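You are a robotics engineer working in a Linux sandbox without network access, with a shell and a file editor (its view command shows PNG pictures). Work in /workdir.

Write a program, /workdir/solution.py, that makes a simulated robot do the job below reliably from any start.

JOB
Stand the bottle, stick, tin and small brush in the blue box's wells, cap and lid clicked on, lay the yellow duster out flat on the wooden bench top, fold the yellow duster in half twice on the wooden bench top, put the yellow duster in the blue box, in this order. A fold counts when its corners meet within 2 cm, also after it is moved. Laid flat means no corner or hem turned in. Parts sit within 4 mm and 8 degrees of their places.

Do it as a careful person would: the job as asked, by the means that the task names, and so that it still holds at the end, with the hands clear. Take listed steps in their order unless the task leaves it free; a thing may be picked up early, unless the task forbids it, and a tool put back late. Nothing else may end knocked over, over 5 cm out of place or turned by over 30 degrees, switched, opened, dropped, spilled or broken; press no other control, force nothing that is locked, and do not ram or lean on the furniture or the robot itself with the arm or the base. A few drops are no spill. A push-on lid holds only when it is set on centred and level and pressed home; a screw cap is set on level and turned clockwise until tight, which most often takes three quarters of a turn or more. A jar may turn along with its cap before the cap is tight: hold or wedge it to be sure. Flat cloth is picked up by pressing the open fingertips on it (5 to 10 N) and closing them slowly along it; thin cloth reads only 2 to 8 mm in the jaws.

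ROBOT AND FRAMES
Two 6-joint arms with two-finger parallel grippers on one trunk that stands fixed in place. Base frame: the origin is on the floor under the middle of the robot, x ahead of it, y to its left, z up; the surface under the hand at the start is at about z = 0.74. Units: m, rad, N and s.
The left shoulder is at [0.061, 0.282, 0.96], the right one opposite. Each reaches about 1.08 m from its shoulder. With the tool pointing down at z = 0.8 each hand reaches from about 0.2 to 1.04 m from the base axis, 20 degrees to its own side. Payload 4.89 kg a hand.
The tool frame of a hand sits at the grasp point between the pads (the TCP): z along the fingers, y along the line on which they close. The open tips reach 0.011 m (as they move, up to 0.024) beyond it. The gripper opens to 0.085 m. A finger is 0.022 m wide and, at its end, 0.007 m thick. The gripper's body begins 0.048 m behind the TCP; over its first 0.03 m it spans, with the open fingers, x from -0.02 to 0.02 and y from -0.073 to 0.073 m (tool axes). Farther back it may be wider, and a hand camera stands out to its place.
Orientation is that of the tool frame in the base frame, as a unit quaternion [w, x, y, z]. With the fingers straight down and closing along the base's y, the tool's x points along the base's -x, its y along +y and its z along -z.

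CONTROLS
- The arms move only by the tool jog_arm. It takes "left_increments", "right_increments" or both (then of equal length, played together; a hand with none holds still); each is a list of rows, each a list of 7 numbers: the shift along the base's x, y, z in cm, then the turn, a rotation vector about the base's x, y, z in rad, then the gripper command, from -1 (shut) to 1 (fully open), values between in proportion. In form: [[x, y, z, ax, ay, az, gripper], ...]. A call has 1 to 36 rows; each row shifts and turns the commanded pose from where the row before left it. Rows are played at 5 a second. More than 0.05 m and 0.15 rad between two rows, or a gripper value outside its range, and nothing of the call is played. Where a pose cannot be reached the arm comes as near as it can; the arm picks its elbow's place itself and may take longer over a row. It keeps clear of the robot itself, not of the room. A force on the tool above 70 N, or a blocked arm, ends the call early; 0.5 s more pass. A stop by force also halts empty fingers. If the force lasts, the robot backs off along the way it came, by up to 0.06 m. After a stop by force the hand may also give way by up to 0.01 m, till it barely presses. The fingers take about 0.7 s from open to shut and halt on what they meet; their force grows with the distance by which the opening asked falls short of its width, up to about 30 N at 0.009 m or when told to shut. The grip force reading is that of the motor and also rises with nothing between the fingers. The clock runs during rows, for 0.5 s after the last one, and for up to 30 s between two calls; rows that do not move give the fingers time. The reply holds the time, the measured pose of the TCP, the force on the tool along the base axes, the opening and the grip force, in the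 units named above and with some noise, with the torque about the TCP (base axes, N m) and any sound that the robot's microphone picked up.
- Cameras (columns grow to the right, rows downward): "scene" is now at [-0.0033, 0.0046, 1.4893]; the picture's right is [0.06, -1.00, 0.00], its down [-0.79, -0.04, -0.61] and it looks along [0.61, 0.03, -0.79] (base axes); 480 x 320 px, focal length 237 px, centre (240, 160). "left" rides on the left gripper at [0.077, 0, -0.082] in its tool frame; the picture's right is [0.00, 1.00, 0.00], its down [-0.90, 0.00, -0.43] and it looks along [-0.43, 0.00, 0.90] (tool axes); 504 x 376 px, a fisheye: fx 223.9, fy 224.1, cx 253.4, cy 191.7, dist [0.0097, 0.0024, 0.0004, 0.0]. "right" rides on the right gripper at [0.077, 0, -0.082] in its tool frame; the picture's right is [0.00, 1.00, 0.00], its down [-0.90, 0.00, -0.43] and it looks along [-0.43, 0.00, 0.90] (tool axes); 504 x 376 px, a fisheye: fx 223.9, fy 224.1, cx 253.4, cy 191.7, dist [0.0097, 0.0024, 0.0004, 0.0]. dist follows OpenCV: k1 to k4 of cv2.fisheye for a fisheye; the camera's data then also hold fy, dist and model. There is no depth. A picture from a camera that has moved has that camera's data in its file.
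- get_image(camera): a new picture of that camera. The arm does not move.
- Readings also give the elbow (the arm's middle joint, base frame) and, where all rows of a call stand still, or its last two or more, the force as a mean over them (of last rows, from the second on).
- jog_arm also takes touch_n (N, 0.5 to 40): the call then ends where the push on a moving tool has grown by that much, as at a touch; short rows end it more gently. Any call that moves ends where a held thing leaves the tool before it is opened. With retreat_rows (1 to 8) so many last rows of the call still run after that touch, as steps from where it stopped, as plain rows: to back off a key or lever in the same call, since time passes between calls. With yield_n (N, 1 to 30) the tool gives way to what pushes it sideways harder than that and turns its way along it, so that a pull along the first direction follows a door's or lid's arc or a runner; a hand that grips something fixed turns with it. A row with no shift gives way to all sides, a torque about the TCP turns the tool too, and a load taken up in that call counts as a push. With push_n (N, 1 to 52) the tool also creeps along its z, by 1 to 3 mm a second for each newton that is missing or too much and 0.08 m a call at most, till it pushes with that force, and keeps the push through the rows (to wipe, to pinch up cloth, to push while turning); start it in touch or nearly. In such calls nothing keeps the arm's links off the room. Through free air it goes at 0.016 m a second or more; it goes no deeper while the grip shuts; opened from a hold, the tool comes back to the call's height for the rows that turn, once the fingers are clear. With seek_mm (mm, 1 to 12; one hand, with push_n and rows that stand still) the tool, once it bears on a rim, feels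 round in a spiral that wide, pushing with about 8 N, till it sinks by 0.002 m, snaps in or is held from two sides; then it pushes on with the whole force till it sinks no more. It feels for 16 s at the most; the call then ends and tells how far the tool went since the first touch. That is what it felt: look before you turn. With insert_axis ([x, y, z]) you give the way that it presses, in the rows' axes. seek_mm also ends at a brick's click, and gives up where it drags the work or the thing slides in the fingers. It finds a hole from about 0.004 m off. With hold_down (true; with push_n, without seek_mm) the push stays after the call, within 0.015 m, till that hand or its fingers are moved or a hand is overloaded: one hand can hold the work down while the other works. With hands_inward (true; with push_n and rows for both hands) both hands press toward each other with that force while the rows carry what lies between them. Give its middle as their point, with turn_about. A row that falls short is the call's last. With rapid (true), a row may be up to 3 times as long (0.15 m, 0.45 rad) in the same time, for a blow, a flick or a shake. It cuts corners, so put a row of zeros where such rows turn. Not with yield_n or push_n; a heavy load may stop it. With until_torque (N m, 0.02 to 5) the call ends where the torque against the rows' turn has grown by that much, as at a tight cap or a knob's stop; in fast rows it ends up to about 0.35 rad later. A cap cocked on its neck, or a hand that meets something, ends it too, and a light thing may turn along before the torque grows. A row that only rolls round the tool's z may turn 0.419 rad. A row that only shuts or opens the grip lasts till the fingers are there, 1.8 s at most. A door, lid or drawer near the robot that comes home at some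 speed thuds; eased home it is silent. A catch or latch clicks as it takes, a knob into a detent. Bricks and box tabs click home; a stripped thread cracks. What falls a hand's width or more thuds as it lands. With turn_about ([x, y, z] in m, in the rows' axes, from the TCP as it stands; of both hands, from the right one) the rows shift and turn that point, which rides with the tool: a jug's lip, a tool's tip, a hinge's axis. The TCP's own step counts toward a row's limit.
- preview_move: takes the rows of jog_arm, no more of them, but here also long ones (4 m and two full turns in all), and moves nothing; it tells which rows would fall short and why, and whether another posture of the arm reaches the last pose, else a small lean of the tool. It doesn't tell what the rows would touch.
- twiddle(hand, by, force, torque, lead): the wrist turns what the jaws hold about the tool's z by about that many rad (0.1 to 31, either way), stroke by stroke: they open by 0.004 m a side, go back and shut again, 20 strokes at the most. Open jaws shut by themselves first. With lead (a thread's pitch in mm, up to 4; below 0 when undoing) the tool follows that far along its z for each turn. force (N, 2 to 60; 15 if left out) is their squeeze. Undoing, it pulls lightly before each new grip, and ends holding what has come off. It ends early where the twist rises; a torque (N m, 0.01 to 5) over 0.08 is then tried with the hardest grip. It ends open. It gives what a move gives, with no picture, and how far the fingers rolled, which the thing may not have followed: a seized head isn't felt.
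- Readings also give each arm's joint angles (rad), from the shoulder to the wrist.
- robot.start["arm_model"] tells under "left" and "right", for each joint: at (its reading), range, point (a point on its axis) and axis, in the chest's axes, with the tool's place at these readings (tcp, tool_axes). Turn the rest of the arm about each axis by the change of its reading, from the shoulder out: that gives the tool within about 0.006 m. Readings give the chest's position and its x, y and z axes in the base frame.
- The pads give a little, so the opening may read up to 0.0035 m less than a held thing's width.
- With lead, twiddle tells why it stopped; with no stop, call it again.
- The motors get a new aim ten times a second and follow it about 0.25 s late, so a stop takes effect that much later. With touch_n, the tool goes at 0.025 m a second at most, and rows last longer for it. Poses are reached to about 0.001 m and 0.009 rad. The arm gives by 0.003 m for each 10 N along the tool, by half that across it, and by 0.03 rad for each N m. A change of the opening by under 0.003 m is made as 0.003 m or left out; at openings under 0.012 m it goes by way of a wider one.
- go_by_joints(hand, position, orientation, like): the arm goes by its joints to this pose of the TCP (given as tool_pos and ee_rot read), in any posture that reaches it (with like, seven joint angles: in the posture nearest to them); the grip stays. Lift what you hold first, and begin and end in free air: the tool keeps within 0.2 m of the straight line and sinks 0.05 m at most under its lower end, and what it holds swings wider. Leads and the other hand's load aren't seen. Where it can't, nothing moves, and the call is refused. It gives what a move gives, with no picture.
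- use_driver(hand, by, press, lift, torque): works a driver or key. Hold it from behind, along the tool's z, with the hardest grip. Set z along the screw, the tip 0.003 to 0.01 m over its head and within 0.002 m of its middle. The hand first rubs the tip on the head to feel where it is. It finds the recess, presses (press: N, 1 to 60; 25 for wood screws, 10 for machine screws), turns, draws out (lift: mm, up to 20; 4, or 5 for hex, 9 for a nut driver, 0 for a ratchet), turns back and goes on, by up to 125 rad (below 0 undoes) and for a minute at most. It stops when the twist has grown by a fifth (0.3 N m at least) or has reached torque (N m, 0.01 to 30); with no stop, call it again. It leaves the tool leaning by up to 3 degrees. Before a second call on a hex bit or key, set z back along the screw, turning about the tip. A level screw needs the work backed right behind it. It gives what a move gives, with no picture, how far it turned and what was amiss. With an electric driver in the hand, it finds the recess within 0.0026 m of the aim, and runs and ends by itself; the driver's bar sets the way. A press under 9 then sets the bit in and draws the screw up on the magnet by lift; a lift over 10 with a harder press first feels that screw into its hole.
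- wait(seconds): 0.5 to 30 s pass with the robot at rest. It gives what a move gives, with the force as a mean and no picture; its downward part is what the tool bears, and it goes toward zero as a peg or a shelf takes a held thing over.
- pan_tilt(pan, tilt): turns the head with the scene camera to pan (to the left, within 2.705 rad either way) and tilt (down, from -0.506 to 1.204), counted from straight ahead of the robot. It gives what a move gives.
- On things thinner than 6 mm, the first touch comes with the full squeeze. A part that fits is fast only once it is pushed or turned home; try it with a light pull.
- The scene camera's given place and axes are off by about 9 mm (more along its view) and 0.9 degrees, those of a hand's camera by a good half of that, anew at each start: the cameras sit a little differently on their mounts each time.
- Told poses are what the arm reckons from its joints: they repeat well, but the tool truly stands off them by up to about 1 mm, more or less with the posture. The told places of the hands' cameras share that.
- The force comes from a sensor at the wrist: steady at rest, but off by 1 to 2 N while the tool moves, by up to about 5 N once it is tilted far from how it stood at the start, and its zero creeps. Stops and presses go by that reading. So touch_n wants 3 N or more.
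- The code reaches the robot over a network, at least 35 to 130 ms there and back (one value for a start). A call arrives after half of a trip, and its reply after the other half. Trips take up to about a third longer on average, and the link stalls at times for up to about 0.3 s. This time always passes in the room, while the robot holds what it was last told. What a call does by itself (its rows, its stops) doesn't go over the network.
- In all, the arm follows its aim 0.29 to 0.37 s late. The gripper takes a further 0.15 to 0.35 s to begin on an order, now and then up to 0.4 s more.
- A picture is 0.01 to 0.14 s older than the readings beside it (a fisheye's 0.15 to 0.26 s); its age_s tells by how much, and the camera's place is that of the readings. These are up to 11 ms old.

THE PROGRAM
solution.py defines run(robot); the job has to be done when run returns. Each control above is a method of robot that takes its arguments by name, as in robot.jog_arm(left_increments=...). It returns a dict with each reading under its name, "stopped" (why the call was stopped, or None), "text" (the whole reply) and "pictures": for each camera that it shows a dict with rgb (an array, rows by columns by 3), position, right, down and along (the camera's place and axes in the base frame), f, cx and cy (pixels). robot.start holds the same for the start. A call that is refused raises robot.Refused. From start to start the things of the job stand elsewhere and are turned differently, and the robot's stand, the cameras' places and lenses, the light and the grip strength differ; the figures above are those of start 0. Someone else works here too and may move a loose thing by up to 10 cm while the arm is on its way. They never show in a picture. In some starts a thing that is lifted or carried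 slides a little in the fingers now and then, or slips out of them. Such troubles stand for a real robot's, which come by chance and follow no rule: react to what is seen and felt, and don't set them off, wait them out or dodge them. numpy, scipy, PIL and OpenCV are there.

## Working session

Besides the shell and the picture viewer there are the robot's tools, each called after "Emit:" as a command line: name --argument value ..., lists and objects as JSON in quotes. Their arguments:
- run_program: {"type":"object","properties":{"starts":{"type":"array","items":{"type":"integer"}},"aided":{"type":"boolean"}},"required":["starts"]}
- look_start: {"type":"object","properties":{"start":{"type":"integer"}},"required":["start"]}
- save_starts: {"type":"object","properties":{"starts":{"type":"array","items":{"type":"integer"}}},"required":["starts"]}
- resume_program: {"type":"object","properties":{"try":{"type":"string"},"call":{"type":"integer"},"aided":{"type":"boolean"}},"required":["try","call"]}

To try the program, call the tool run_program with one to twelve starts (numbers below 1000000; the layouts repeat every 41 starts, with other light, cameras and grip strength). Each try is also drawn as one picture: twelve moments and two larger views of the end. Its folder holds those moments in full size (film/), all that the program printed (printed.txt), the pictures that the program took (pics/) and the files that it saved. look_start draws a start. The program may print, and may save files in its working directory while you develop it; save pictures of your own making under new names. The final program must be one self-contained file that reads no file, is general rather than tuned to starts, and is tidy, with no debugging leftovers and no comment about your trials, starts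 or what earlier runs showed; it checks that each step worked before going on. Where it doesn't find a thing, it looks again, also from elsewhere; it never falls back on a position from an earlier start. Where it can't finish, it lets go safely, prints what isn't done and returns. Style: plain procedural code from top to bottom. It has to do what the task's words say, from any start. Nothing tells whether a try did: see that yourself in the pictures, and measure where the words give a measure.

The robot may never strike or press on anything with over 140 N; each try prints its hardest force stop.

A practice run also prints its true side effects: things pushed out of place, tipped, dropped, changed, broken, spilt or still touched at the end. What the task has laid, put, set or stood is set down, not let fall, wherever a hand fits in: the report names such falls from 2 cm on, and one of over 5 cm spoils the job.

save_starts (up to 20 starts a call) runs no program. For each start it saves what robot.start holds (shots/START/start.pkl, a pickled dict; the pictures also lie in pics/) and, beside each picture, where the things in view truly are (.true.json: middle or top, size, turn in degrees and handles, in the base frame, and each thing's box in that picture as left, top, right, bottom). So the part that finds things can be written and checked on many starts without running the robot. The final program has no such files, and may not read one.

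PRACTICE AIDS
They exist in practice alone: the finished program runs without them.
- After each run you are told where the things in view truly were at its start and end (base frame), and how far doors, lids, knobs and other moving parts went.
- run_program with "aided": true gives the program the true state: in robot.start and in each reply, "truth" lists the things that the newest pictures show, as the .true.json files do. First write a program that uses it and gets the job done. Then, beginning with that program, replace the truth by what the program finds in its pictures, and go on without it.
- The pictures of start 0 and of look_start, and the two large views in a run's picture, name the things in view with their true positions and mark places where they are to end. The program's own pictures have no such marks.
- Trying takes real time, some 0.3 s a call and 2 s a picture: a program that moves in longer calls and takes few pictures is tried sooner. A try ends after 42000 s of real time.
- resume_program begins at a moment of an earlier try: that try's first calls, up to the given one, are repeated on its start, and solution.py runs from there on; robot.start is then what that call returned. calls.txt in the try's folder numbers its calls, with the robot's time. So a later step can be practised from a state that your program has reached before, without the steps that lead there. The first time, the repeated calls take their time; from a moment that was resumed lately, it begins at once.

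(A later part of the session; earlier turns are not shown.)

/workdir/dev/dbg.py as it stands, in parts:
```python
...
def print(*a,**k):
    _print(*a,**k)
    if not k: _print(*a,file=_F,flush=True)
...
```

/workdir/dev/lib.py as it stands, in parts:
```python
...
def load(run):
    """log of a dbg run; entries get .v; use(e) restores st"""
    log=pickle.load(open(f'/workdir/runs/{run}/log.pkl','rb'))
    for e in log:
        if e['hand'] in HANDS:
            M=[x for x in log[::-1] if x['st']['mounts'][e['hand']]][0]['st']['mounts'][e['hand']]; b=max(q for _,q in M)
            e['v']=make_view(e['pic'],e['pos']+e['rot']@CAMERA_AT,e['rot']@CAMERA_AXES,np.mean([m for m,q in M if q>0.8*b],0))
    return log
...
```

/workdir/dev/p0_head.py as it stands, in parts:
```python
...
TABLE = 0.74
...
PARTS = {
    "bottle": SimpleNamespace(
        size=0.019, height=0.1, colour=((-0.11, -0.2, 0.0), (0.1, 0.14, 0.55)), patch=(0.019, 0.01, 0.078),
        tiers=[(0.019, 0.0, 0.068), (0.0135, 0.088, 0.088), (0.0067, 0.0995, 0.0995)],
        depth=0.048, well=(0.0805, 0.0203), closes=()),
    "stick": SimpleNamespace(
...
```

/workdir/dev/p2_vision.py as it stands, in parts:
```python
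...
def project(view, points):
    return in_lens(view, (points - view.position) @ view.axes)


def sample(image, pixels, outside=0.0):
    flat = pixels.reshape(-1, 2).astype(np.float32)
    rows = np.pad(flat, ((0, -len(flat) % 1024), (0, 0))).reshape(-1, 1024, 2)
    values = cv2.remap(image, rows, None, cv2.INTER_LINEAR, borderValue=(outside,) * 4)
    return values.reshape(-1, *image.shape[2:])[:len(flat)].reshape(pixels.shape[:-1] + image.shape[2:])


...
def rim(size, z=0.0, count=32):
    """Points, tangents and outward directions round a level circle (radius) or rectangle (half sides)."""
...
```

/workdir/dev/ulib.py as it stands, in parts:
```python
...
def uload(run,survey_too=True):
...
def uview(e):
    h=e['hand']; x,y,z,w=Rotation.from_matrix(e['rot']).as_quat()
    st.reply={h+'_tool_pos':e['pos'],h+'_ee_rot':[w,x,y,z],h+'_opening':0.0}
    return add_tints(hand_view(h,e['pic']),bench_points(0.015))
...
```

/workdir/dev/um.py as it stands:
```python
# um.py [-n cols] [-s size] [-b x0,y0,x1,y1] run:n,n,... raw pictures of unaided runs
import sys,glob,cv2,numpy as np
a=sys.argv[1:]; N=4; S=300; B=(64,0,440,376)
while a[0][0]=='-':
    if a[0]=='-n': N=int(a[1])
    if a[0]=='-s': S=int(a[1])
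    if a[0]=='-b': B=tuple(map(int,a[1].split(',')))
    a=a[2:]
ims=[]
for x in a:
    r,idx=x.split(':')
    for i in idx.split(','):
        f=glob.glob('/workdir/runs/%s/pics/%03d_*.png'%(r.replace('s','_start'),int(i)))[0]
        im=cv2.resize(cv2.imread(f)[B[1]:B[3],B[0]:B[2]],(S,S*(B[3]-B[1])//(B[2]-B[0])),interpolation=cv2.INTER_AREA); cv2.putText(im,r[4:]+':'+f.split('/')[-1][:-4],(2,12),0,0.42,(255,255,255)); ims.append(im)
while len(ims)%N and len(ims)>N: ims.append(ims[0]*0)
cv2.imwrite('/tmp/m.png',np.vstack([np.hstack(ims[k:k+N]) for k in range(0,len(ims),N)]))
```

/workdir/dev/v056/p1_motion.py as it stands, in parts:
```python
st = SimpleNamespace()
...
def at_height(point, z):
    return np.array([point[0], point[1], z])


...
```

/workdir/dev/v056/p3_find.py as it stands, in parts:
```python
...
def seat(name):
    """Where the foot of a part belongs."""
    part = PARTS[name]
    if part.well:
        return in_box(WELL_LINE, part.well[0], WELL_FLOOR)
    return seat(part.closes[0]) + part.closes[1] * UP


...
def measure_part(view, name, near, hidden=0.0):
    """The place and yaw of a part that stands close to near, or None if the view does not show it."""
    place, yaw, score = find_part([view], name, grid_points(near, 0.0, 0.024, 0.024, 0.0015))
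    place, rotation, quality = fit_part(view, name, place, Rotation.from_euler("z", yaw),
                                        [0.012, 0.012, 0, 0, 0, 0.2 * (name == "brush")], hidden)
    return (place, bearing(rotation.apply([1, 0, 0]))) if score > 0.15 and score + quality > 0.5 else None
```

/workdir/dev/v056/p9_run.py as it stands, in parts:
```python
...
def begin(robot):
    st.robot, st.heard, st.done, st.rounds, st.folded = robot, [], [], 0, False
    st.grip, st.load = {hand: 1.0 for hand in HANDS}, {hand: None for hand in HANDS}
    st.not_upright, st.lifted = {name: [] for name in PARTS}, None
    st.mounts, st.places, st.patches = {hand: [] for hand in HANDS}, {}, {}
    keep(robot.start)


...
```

```bash
cd /workdir/dev; cat p3_find.py; ls ../runs | tr '\n' ' ' | tail -c 1500
```

```text
# ---------------------------------------------------------------- finding things

def tints(rgb):
    """Per pixel, the logs of red over green, of green over blue and of the brightness."""
    light = np.log(rgb + 8)
    return np.stack([light[..., 0] - light[..., 1], light[..., 1] - light[..., 2], light.mean(-1)], -1)


def add_tints(view, wood_points):
    """Give the view its tints as they differ from the wood's; NaN where the gripper or lens rim hides the scene."""
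    tint = tints(cv2.GaussianBlur(view.rgb, (0, 0), 1.0))
    seen = sample(tint, project(view, wood_points), np.nan).reshape(-1, 3)
    wood = np.array([0.16, 0.29, np.percentile(tint[..., 2], 70)])
    for tolerance in (0.16, 0.1, 0.07):
        close = np.linalg.norm((seen - wood) * [1, 1, 0.15], axis=1) < tolerance
        if close.sum() > 30:
            wood = np.median(seen[close], 0)
    view.tint, view.likeness = np.float32(tint - wood), {}
    dark = cv2.connectedComponents(np.uint8(view.tint[..., 2] < np.where(view.tint[..., 1] > 0.1, -1.8, -0.95)))[1]
    border = np.unique(np.r_[dark[0], dark[-1], dark[:, 0], dark[:, -1]])
    view.tint[cv2.dilate(np.uint8(np.isin(dark, border[border > 0])), np.ones((5, 5))) > 0] = np.nan
    return view


def likeness(view, colour):
    if colour not in view.likeness:
        view.likeness[colour] = np.float32(np.exp(-0.5 * np.sum(((view.tint - colour[0]) / colour[1]) ** 2, -1) ** 2))
    return view.likeness[colour]


def grid_points(centre, yaw, half_u, half_v, cell):
    u, v = np.meshgrid(np.arange(-half_u, half_u + 1e-6, cell), np.arange(-half_v, half_v + 1e-6, cell), indexing="ij")
    return centre + u[..., None] * heading(yaw) + v[..., None] * heading(yaw + math.pi / 2)


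def placed(points, places, yaws):
    """The points of a thing, for each of its places and yaws."""
    cos, sin = np.cos(yaws)[..., None], np.sin(yaws)[..., None]
    x, y, z = points.T
    return places[..., None, :] + np.stack([cos * x - sin * y, sin * x + cos * y, z + 0 * cos], -1)


def pattern_scores(views, pattern, places, yaw):
    """How well the views show a pattern of (colour, points, weight) at each place; with no yaw it faces each camera."""
    scores = 0.0
    for colour, points, weight in pattern:
        values = []
        for view in views:
            to_camera = view.position - places
            yaws = np.arctan2(to_camera[..., 1], to_camera[..., 0]) if yaw is None else np.array(yaw)
            values.append(sample(likeness(view, colour), project(view, placed(points, places, yaws)), np.nan))
        values = np.concatenate(values, -1)
        scores += weight * np.nansum(values, -1) / (np.isfinite(values).sum(-1) + 0.25 * len(points))
    return scores


def best_place(views, pattern, places, yaws):
    """The place and yaw at which the pattern fits best, and its score."""
    scores = np.array([pattern_scores(views, pattern, places, yaw) for yaw in yaws])
    turn, index = np.unravel_index(np.argmax(scores), scores.shape)
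    return places[index], yaws[turn], float(scores[turn, index])


def places_showing(views, colour, places, z):
    """Those of the places at which some view shows this colour at height z above them."""
    places = places.reshape(-1, 3)
    shown = np.any([sample(likeness(view, colour), project(view, places + z * UP)) > 0.3 for view in views], 0)
    return places[shown] if shown.any() else places[:1]


def silhouette(tiers, eye, count=32):
    """The outline of a part, in its own axes, as seen from the eye."""
    pieces = []
    for size, low, high in tiers:
        points, tangents, outward = rim(size, high, count)
        points[np.sum(outward * (eye - points), 1) > 0, 2] = low
        pieces.append((points, tangents, outward))
        if high > low and not np.ndim(size) and math.hypot(eye[0], eye[1]) > 1.5 * size:
            sides = [heading(bearing(eye) + s * math.acos(size / math.hypot(eye[0], eye[1]))) for s in (-1, 1)]
            pieces.append(straight_edges([(size * s + low * UP, size * s + high * UP, s) for s in sides], count // 6))
    edges = joined(*pieces)
    for size, _, high in tiers[1:]:
        share = (high - edges[0][:, 2:]) / (eye[2] - edges[0][:, 2:])
        shown = (share[:, 0] <= 0) | (np.hypot(*(edges[0] + share * (eye - edges[0]))[:, :2].T) > size + 0.001)
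        edges = [column[shown] for column in edges]
    return edges


def part_pattern(part):
    """The part's colour within its patch and none of it round about."""
    size, low, high = part.patch
    points, _, outward = silhouette([part.patch], np.array([0.3, 0.0, 0.3]), 12)
    middle = (low + high) / 2 * UP
    inside = np.r_[points - 0.002 * outward, middle + (points - middle) * 0.5]
    outside = np.r_[points + 0.003 * outward, points + 0.009 * outward]
    pattern = [(part.colour, inside, 1.0), (part.colour, outside, -1.5)]
    if part is PARTS["tin"]:
        pattern += [(BROWN, rim(0.024, 0.018, 12)[0][[0, 1, -2, -1]], 0.4), (YELLOW, outside, -0.5)]
    return pattern


def ways_to_lie(name):
    """The ways in which a part may rest: points of its skin, round the place at which to hold it, and their colours."""
    grip, foot_colour, bands = SKINS[name]
    rings = [(colour, size, z) for colour, size, low, high in bands for z in np.arange(low + 0.0007, high, 0.0014)]
    for end, (colour, size, z) in ((foot_colour, rings[0]), (PARTS[name].colour, rings[-1])):
        rings += [(end if share < 0.82 else colour, np.multiply(size, share), z) for share in np.arange(0.05, 1.0, 0.07)]
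    skin = np.concatenate([rim(size, z, 72)[0] for _, size, z in rings])
    colours = {colour: np.repeat([ring[0] == colour for ring in rings], 72) for colour, _, _ in rings}
    lies = []
    for spin, tilt in [(1, 0), (1, 1)] + [(1, 2)] * (PARTS[name].height < 0.05) + [(0, 1)] * (name == "brush"):
        points = Rotation.from_euler("zy", [spin * math.pi / 2, tilt * math.pi / 2]).apply(skin)
        size = np.ptp(points, axis=0)
        lies.append(SimpleNamespace(upright=tilt == 0, grip=grip if tilt == 1 else size[0] / 2, width=size[1], height=size[2],
                                    points=points - [grip * (tilt == 1), 0.0, points[:, 2].min()], colours=colours))
    return lies


def lie_pattern(lie, to_eye, cell):
    """The colours that a resting part shows in this direction, weighted by their areas, and none of them round about."""
    across = unit(np.cross(to_eye, [0.6, 0.8, 0.0]))
    plane = np.array([across, np.cross(to_eye, across)])
    order = np.argsort(lie.points @ -to_eye)
    shown = order[np.unique(np.round(lie.points[order] @ plane.T / cell) @ [1, 1000], return_index=True)[1]]
    ways = rim(1.0, 0.0, 20)[2][:, :2] @ plane
    outermost = lie.points[np.argmax(lie.points @ ways.T, 0)]
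    ring = np.concatenate([(2 * outermost + np.roll(outermost, 1, 0)) / 3 + gap * ways for gap in (0.004, 0.008)])
    areas = [(colour, lie.points[shown[has[shown]]]) for colour, has in lie.colours.items() if has[shown].any()]
    return [(colour, points, sign * len(inside) * cell ** 2) for colour, inside in areas for points, sign in ((inside, 1.0), (ring, -1.0))]


def box_pattern():
    floor = grid_points(np.array([-0.04, 0.0, 0.005]), 0.0, 0.08, 0.08, 0.04).reshape(-1, 3)
    foam = grid_points(np.array([WELL_LINE, 0.0, FOAM]), 0.0, 0.02, 0.1, 0.04).reshape(-1, 3)
    return [(BLUE, floor, 1.0), (BLUE, foam, -0.5), (GREY_FOAM, foam, 0.5),
            (BLUE, rim(np.add(BOX, 0.012), 0.02, 24)[0], -1.0), (WOOD, rim(np.subtract(BOX, 0.01), 0.02, 24)[0], -1.0)]


def bench_outline():
    """The near end and the front edge of the bench top, from the corner between them."""
    return straight_edges([((0, 0, 0), (0, BENCH_WIDTH, 0), (-1, 0, 0)), ((0, 0, 0), (0.8, 0, 0), (0, -1, 0))], 24)


def fit_level(view, edges, place, yaw, spans, rising=False):
    """Fit the place and yaw of a thing that stands level; also returns how well it fits."""
    def outline(numbers):
        turn = Rotation.from_euler("z", numbers[2]).as_matrix()
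        return in_picture(lambda points: project(view, at_height(numbers, place[2]) + points @ turn.T), *edges)

    numbers, quality = fit_outline(view.rgb, outline, [place[0], place[1], yaw], spans, [0.005, 0.005, 0.02], rising)
    return at_height(numbers, place[2]), numbers[2], quality


def find_box(views, places, last_yaw=None):
    """Set the middle of the box and the yaw of its end with the wells; tells whether the views show it."""
    places = places_showing(views, BLUE, places, 0.005)
    yaws = np.arange(36) * math.pi / 18 if last_yaw is None else last_yaw + np.arange(-4, 5) * math.pi / 18
    place, yaw, score = best_place(views, box_pattern(), places, yaws)
    near = grid_points(place, yaw, 0.02, 0.02, 0.004).reshape(-1, 3)
    place, yaw, score = best_place(views, box_pattern(), near, yaw + np.arange(-0.15, 0.16, 0.025))
    if score > 0.5:
        st.box, st.box_yaw = place, yaw
    return score > 0.5


def find_bench(views, near, yaw, span):
    """Set the bench top's near front corner and its yaw, searching within span of a first guess."""
    points, _, outward = bench_outline()
    gap = span / 12
    pattern = [(WOOD, points - gap * outward / 2, 1.0), (WOOD, points + gap * outward / 2, -1.0),
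               (WOOD, points + 3 * gap * outward, -1.0)]
    places = grid_points(near, yaw, span, span, span / 24).reshape(-1, 3)
    corner, yaw, score = best_place(views, pattern, places, yaw + np.linspace(-0.8, 0.8, 17) * span)
    view = min(views, key=lambda view: np.linalg.norm(view.position - corner))
    st.bench_corner, st.bench_yaw, _ = fit_level(view, bench_outline(), corner, yaw, [gap, gap, gap])
    return score > 0.3


def bench_points(cell):
    """A grid over the part of the bench top that the hands can reach."""
    return grid_points(on_bench(0.33, BENCH_WIDTH / 2), st.bench_yaw, 0.325, BENCH_WIDTH / 2 - 0.005, cell)


def in_box(u, v, z):
    return st.box + u * heading(st.box_yaw) + v * heading(st.box_yaw + math.pi / 2) + z * UP


def seat(name):
    """Where the foot of a part belongs."""
    part = PARTS[name]
    if part.well:
        return in_box(WELL_LINE, part.well[0], WELL_FLOOR)
    return seat(part.closes[0]) + part.closes[1] * UP


def on_ground(points):
    """The points, set on what lies under them: the bench top, the box's floor or its foam."""
    u, v = ((points - st.box) @ heading(st.box_yaw + turn) for turn in (0, math.pi / 2))
    height = np.where((np.abs(u) < BOX[0]) & (np.abs(v) < BOX[1]), np.where(u > FOAM_EDGE, FOAM, 0.004), 0.0)
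    return points * [1, 1, 0] + (TABLE + height)[..., None] * UP


def move_box(view, edges, spans, rising):
    place, yaw, quality = fit_level(view, edges, st.box, st.box_yaw, spans, rising)
    if quality > 0.25:
        st.box, st.box_yaw = place, yaw
    return quality > 0.25


def fit_box(view):
    """Correct the box's place from its rim and the edge of its foam; tells whether they fitted."""
    foam = straight_edges([((FOAM_EDGE, -0.11, FOAM), (FOAM_EDGE, 0.11, FOAM), (-1, 0, 0))], 12)
    return move_box(view, joined(rim(BOX, 0.032, 48), foam), [0.02, 0.02, 0.06], False)


def fit_wells(view):
    """Correct the box's place from its empty wells; tells whether they fitted."""
    wells = [(rim(part.well[1], FOAM), part.well[0]) for name, part in PARTS.items() if part.well and name not in st.done]
    edges = joined(*[(points + [WELL_LINE, v, 0], *rest) for (points, *rest), v in wells])
    return move_box(view, edges, [0.007, 0.007, 0.02], True)


def fit_part(view, name, place, rotation, spans, hidden=0.0):
    """Fit a part's place and rotation to its edges, leaving out what is below the height hidden."""
    part = PARTS[name]
    edges = silhouette(part.tiers, rotation.inv().apply(view.position - place))
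    edges = [column[edges[0][:, 2] >= hidden] for column in edges]
    middle = (part.height - part.depth) * UP

    def moved(numbers):
        turned = rotation * Rotation.from_rotvec(numbers[3:])
        return place + rotation.apply(middle + numbers[:3]) - turned.apply(middle), turned

    def outline(numbers):
        foot, turned = moved(numbers)
        return in_picture(lambda points: project(view, foot + turned.apply(points)), *edges)

    image = view.rgb
    if name == "brush":
        image = cv2.GaussianBlur(100 * ((image[..., [1, 1, 1]] + 8) / (image[..., :1] + 8)) ** 3, (0, 0), 1.0)
    numbers, quality = fit_outline(image, outline, np.zeros(6), spans, np.divide(spans, 3), name == "brush")
    return (*moved(numbers), quality)


def find_part(views, name, places):
    """The best of these places for the part, its yaw there and the score."""
    part = PARTS[name]
    places = places_showing(views, part.colour, places, part.patch[2] - 0.004)
    yaws = np.arange(18) * math.pi / 18 if name == "brush" else [None]
    place, yaw, score = best_place(views, part_pattern(part), places, yaws)
    return place, yaw or 0.0, score


def measure_part(view, name, near, hidden=0.0):
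    """The place and yaw of a part that stands close to near, or None if the view does not show it."""
    place, yaw, score = find_part([view], name, grid_points(near, 0.0, 0.024, 0.024, 0.0015))
    place, rotation, quality = fit_part(view, name, place, Rotation.from_euler("z", yaw),
                                        [0.012, 0.012, 0, 0, 0, 0.2 * (name == "brush")], hidden)
    return (place, bearing(rotation.apply([1, 0, 0]))) if score > 0.15 and score + quality > 0.5 else None
4_start3 044_start32 044_start39 044_start40 044_start5 045_start0 045_start1 045_start10 045_start13 045_start18 045_start2 045_start26 045_start3 045_start32 045_start39 045_start40 045_start5 046_start0 046_start1 046_start10 046_start13 046_start18 046_start2 046_start26 046_start3 046_start32 046_start39 046_start40 046_start5 047_start0 047_start1 047_start10 047_start13 047_start18 047_start2 047_start26 047_start3 047_start32 047_start39 047_start40 047_start5 048_start0 048_start1 048_start10 048_start13 048_start18 048_start2 048_start26 048_start3 048_start32 048_start39 048_start40 048_start5 049_start13 050_start13 051_start11 051_start12 051_start14 051_start15 051_start16 051_start17 051_start19 051_start21 051_start23 051_start6 051_start7 051_start8 052_start1 052_start10 052_start18 052_start2 052_start20 052_start22 052_start24 052_start27 052_start3 052_start4 052_start5 052_start9 053_start1 053_start10 053_start18 053_start2 053_start20 053_start22 053_start24 053_start27 053_start3 053_start4 053_start5 053_start9 054_start1 054_start10 054_start18 054_start2 054_start20 054_start24 054_start27 054_start3 054_start4 054_start5 054_start9 055_start12 055_start14 055_start15 055_start16 055_start19 055_start21 055_start23 055_start28 055_start29 055_start6 055_start7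 055_start8 056_start44 056_start45 056_start46 056_start47 056_start48 056_start49 056_start50 056_start51 056_start52 056_start53 056_start54 056_start55 058_start54 059_start54 060_start54 
```

```bash
cd /workdir/dev; cat > acall.py <<'EOF'
# acall.py RUN idx : for aided dev runs; writes dbg_res.py
import sys,pickle,numpy as np
r=sys.argv[1]; L=pickle.load(open(f'/workdir/runs/{r}/log.pkl','rb')); e=L[int(sys.argv[2])]; s=e['st']
print(e['tag'],[l for l in open(f'/workdir/runs/{r}/calls.txt') if 'get_image' in l][int(sys.argv[2])][:80], np.round(np.array(e['truth']['yellow duster']['own_corners'])[:,2],3))
open('dbg_res.py','w').write('''
def _resume(robot):
    begin(robot); st.rounds=1; st.done=list(PARTS)
    st.bench_corner,st.bench_yaw,st.box,st.box_yaw=np.array(%r),%r,np.array(%r),%r
    st.mounts={h:[(np.array(m),q) for m,q in v]*5 for h,v in %r.items()}
    st.places={name:(seat(name),st.box_yaw) for name in st.done}
'''%(s['bench_corner'].tolist(),float(s['bench_yaw']),s['box'].tolist(),float(s['box_yaw']),{h:[(np.array(m).tolist(),float(q)) for m,q in v][:3] for h,v in s['mounts'].items()}))
EOF
cp dbg_res.py dbg_res54.py; python3 acall.py 048_start18 50; python3 acall.py 048_start26 68; python3 acall.py 048_start32 47; grep -n "p4[5-9]\]" ../runs/048_start32/say.txt | cut -c1-200;  grep -n "p\(49\|5[01]\)\]" ../runs/048_start18/say.txt | cut -c1-200; cat ../runs/056_start47/printed.txt
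```

```text
see_duster/g/see_duster 352 710.9 s get_image
 [0.741 0.746 0.741 0.752]
see_duster/g/see_duster 455 904.2 s get_image
 [0.741 0.741 0.741 0.751]
see_duster/g/see_duster 294 615.6 s get_image
 [0.751 0.752 0.741 0.742]
18:[278 580s p45] lift_and_stretch 0.246 329 663 317 | 325 665 186 | 365 410 44 | 312 371 296 open 0.13
19:[286 600s p46] see_duster  -15 659 -78 | 125 661 11 | 241 391 1 | -19 377 -62 open 0.63
20:[286 600s p46] shape_of sides 215 278 yaw 7.1 gap 49 near -24 627, 1 370, far 151 634, 225 387,
21:[294 615s p47] see_duster  24 657 11 | 311 674 12 | 352 380 1 | 49 364 2 open 0.93
22:[294 615s p47] shape_of sides 311 298 yaw 5.5 gap 16 near 16 661, 53 363, far 322 687, 359 383,
23:[298 626s p47] pinch left 73 395 0.06 op 0.0021
24:[302 638s p47] pinch right 335 412 -3.08 op 0.006
25:[305 644s p48] lift_and_stretch 0.263 326 673 48 | 344 395 54 | 319 366 302 | 315 680 298 open 0.09
26:[313 664s p49] see_duster  243 676 7 | 233 387 13 | -9 370 -59 | -11 672 -62 open 0.8
27:[313 664s p49] shape_of sides 248 308 yaw 0.6 gap 16 near -3 675, -1 368, far 248 684, 247 378,
37:[344 698s p49] see_duster  247 682 1 | -12 675 -62 | -11 370 -60 | 239 399 13 open 0.8
38:[344 698s p49] shape_of sides 249 303 yaw 0.4 gap 14 near -0 677, -2 367, far 247 682, 243 384,
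39:[352 711s p50] see_duster  329 670 1 | 16 660 6 | 22 353 1 | 326 388 12 open 0.95
40:[352 711s p50] shape_of sides 314 305 yaw 1.5 gap 16 near 17 661, 25 351, far 330 668, 332 372,
41:[356 722s p50] pinch left 49 640 -1.55 op 0.002
42:[360 734s p50] pinch right 55 374 1.6 op 0.002
43:[363 739s p51] lift_and_stretch 0.266 341 689 52 | 329 680 298 | 324 363 289 | 343 411 47 open 0.08
stick: it slipped out of the fingers
cap: the duster lay on the cap
lid: it slipped out of the fingers
lid: the duster lay on the lid
lid: the duster lay on the lid
lid: the duster lay on the lid
lid: the duster lay on the lid
lid: the lid was not found
lid: the lid was not found
lid: the lid was not found
Stopped, because the lid is not in the box
Not in the box: lid, folded duster
```

```bash
cd /workdir/dev; ls ../runs/056_start47/pics | grep png | tr '\n' ' '; grep -n -v "jog_arm" ../runs/056_start47/calls.txt | sed -n 30,60p | cut -c1-60 | tr '\n' ';'; grep -l "lid: it slipped" ../runs/*/printed.txt; grep -h "slipped out" ../runs/05[1-6]*/printed.txt | cut -d: -f1 | sort | uniq -c; ls -d ../runs/05[156]* | wc -l
```

```text
000_left.png 000_right.png 000_scene.png 005_right.png 010_left.png 013_left.png 017_left.png 021_left.png 024_left.png 033_left.png 049_left.png 053_left.png 056_left.png 074_right.png 079_left.png 083_left.png 086_left.png 090_left.png 095_right.png 119_right.png 124_left.png 127_left.png 130_left.png 135_right.png 158_right.png 162_left.png 166_left.png 169_left.png 174_right.png 178_left.png 182_left.png 189_left.png 203_left.png 207_right.png 210_right.png 220_right.png 232_right.png 236_left.png 240_left.png 249_left.png 263_left.png 266_left.png 269_left.png 283_right.png 288_left.png 291_left.png 294_left.png 297_left.png 301_left.png 304_left.png 313_left.png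 334_left.png 337_left.png 340_left.png 360_right.png 364_left.png 368_left.png 371_left.png 374_left.png 377_left.png 380_left.png 394_right.png 398_left.png 401_left.png 404_left.png 408_left.png 411_left.png 424_right.png 429_left.png 432_left.png 435_left.png 438_left.png 441_left.png 455_right.png 459_left.png 462_left.png 465_left.png 468_left.png 471_left.png 485_right.png 489_left.png 492_left.png 496_left.png 500_right.png 504_left.png 507_left.png 510_left.png 514_right.png 518_left.png 522_left.png 525_left.png 169:169 301.6 s get_image;173:173 310.9 s get_image;176:176 313.2 s get_image;185:185 326.5 s get_image;196:196 343.6 s get_image;200:200 353.7 s get_image;203:203 356.1 s get_image;212:212 370.1 s get_image;224:224 401.6 s get_image;227:227 407.9 s get_image;230:230 412.0 s get_image;243:243 436.7 s get_image;247:247 445.4 s get_image;250:250 448.5 s get_image;253:253 451.8 s get_image;256:256 456.5 s get_image;259:259 464.9 s get_image;262:262 468.5 s get_image;271:271 481.4 s get_image;290:290 525.0 s get_image;293:293 529.5 s get_image;296:296 531.8 s get_image;315:315 561.6 s get_image;319:319 570.7 s get_image;322:322 573.8 s get_image;325:325 577.0 s get_image;328:328 580.8 s get_image;331:331 586.7 s get_image;334:334 589.0 s get_image;347:347 614.8 s get_image;351:351 623.6 s get_image;../runs/047_start1/printed.txt
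../runs/052_start1/printed.txt
../runs/052_start20/printed.txt
../runs/052_start5/printed.txt
../runs/055_start28/printed.txt
../runs/056_start47/printed.txt
../runs/056_start51/printed.txt
../runs/056_start53/printed.txt
      2 FAILED it slipped out of the fingers
      3 bottle
      9 brush
      2 cap
      2 dev it slipped out of the fingers
     13 duster
      7 lid
      5 stick
      5 tin
36
```

```bash
cd /workdir/dev; rm -f /tmp/m.png; python3 um.py -n 4 -s 300 056s47:263,266,269,288,291,297,301,304,313,334,377,380
```

```text
(no output)
```

View /tmp/m.png

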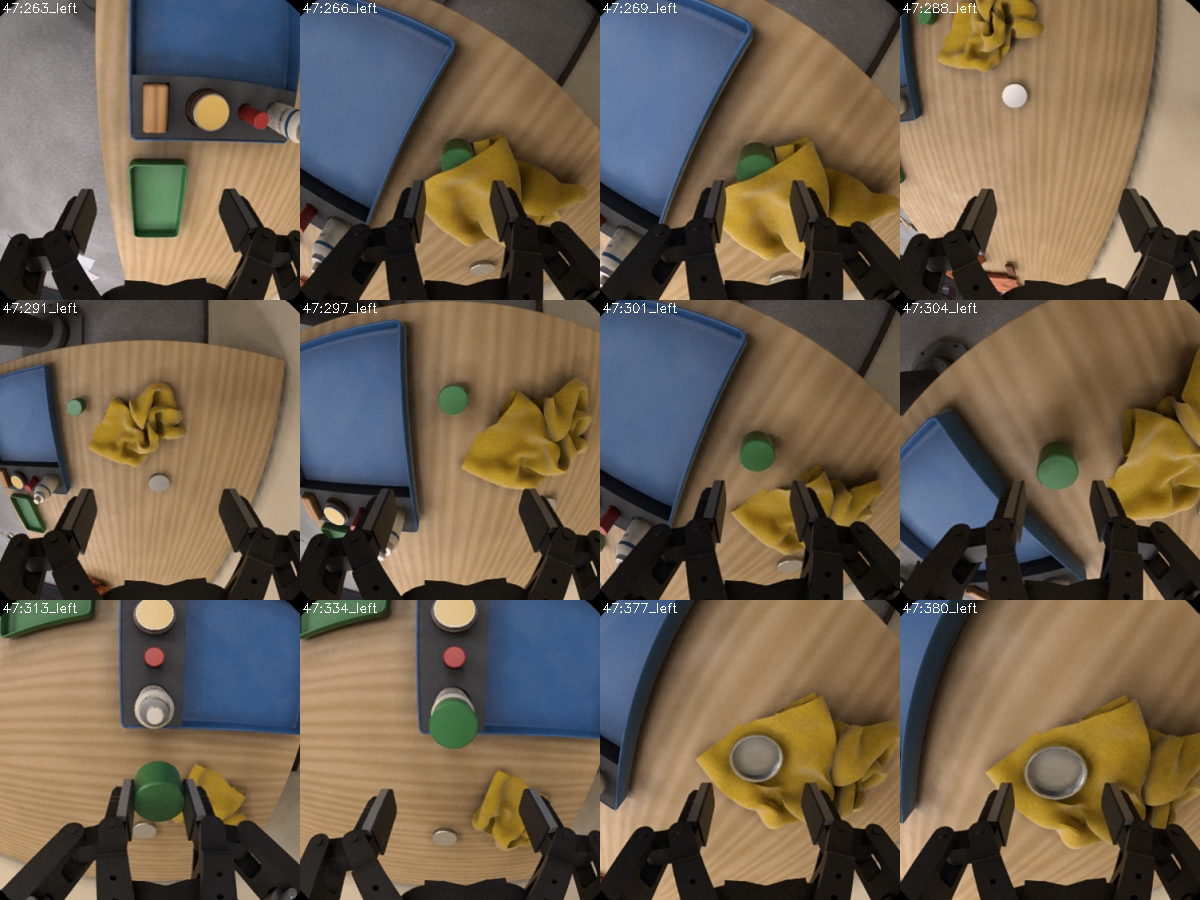

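```bash
cd /workdir/dev; cat ulib.py; cat > t48.py <<'EOF'
from ulib import *
def feat(view,place):
    light=cv2.GaussianBlur(np.log(view.rgb.mean(2)+8),(0,0),1.0)
    rings=np.array([sample(light,project(view,place+rim(r,0.0105,24)[0])) for r in np.arange(0.009,0.0205,0.002)])
    return np.abs(np.diff(rings,2,axis=0)).mean(), np.abs(np.diff(rings,axis=0)).mean(), np.sort(np.ptp(rings,axis=0))[-8]
for r in sorted(glob.glob('/workdir/runs/056*')):
    r=r.split('/')[-1]; E=uload(r); out=[]
    for n,e in E.items():
        if e['hand']=='scene' or not 0.775<e['pos'][2]<0.80 or not 0.058<e.get('opening',0.06)<0.066 : continue
        v=uview(e); tip=e['pos']+e['rot'][:,2]*(e['pos'][2]-TABLE)/-e['rot'][2,2]
        f=measure_part(v,'lid',at_height(tip,TABLE))
        if f: out.append('%d:%.3f/%.3f/%.2f'%(n,*feat(v,f[0])))
    print(r[9:],*out,flush=True)
EOF
python3 t48.py
```

```text
# loader for unaided runs (pics + json only)
from lib import *
import json,os
class NoRobot:
    def __init__(s,start): s.start=start
def uload(run,survey_too=True):
    s=int(run.split('start')[1]); S=start(s); begin(NoRobot(S)); first_look(); st.rounds=1
    rel={}
    for h in HANDS:
        p=S['pictures'][h]; R=tool_rotation(h).as_matrix(); A=np.array([p['right'],p['down'],p['along']]).T
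        rel[h]=(R.T@(np.array(p['position'])-tool_position(h)),R.T@A)
    E=[]
    for f in sorted(glob.glob(f'/workdir/runs/{run}/pics/*.png'),key=lambda f:int(os.path.basename(f).split('_')[0])):
        n,h=os.path.basename(f)[:-4].split('_')
        if n=='000' or h not in HANDS: continue
        p=json.load(open(f[:-4]+'.json')); p['rgb']=cv2.imread(f)[...,::-1].copy()
        R=Rotation.from_matrix(np.array([p['right'],p['down'],p['along']]).T@rel[h][1].T).as_matrix()
        E.append(dict(n=int(n),hand=h,pic=p,rot=R,pos=np.array(p['position'])-R@rel[h][0]))
    for e in E[:4]: st.mounts[e['hand']].append(find_mount(make_view(e['pic'],np.zeros(3),np.eye(3),np.zeros(6))))
    if survey_too:
        V=[uview(e) for e in E[:4]]; find_bench(V,st.bench_corner,st.bench_yaw,0.06); locate_box(V)
    return {e['n']:e for e in E}
def uview(e):
    h=e['hand']; x,y,z,w=Rotation.from_matrix(e['rot']).as_quat()
    st.reply={h+'_tool_pos':e['pos'],h+'_ee_rot':[w,x,y,z],h+'_opening':0.0}
    return add_tints(hand_view(h,e['pic']),bench_points(0.015))
def truth(s):
    j=json.load(open(f'/workdir/shots/{s}/pics/000_scene.true.json')); j=j if isinstance(j,list) else j.get('things',j)
    return {t['name']:t for t in j}
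44 205:0.010/0.013/0.07
45 217:0.011/0.009/0.04
46 186:0.012/0.011/0.04
47 340:0.010/0.007/0.03 380:0.047/0.074/0.35 411:0.054/0.079/0.37 441:0.048/0.073/0.32 471:0.044/0.069/0.32
48 313:0.005/0.004/0.02
49 221:0.006/0.008/0.06
50 193:0.006/0.017/0.12
51 194:0.008/0.007/0.04 222:0.009/0.007/0.03
52 178:0.010/0.008/0.03
53 217:0.009/0.008/0.04 253:0.009/0.008/0.04
54 190:0.008/0.008/0.03
55
```

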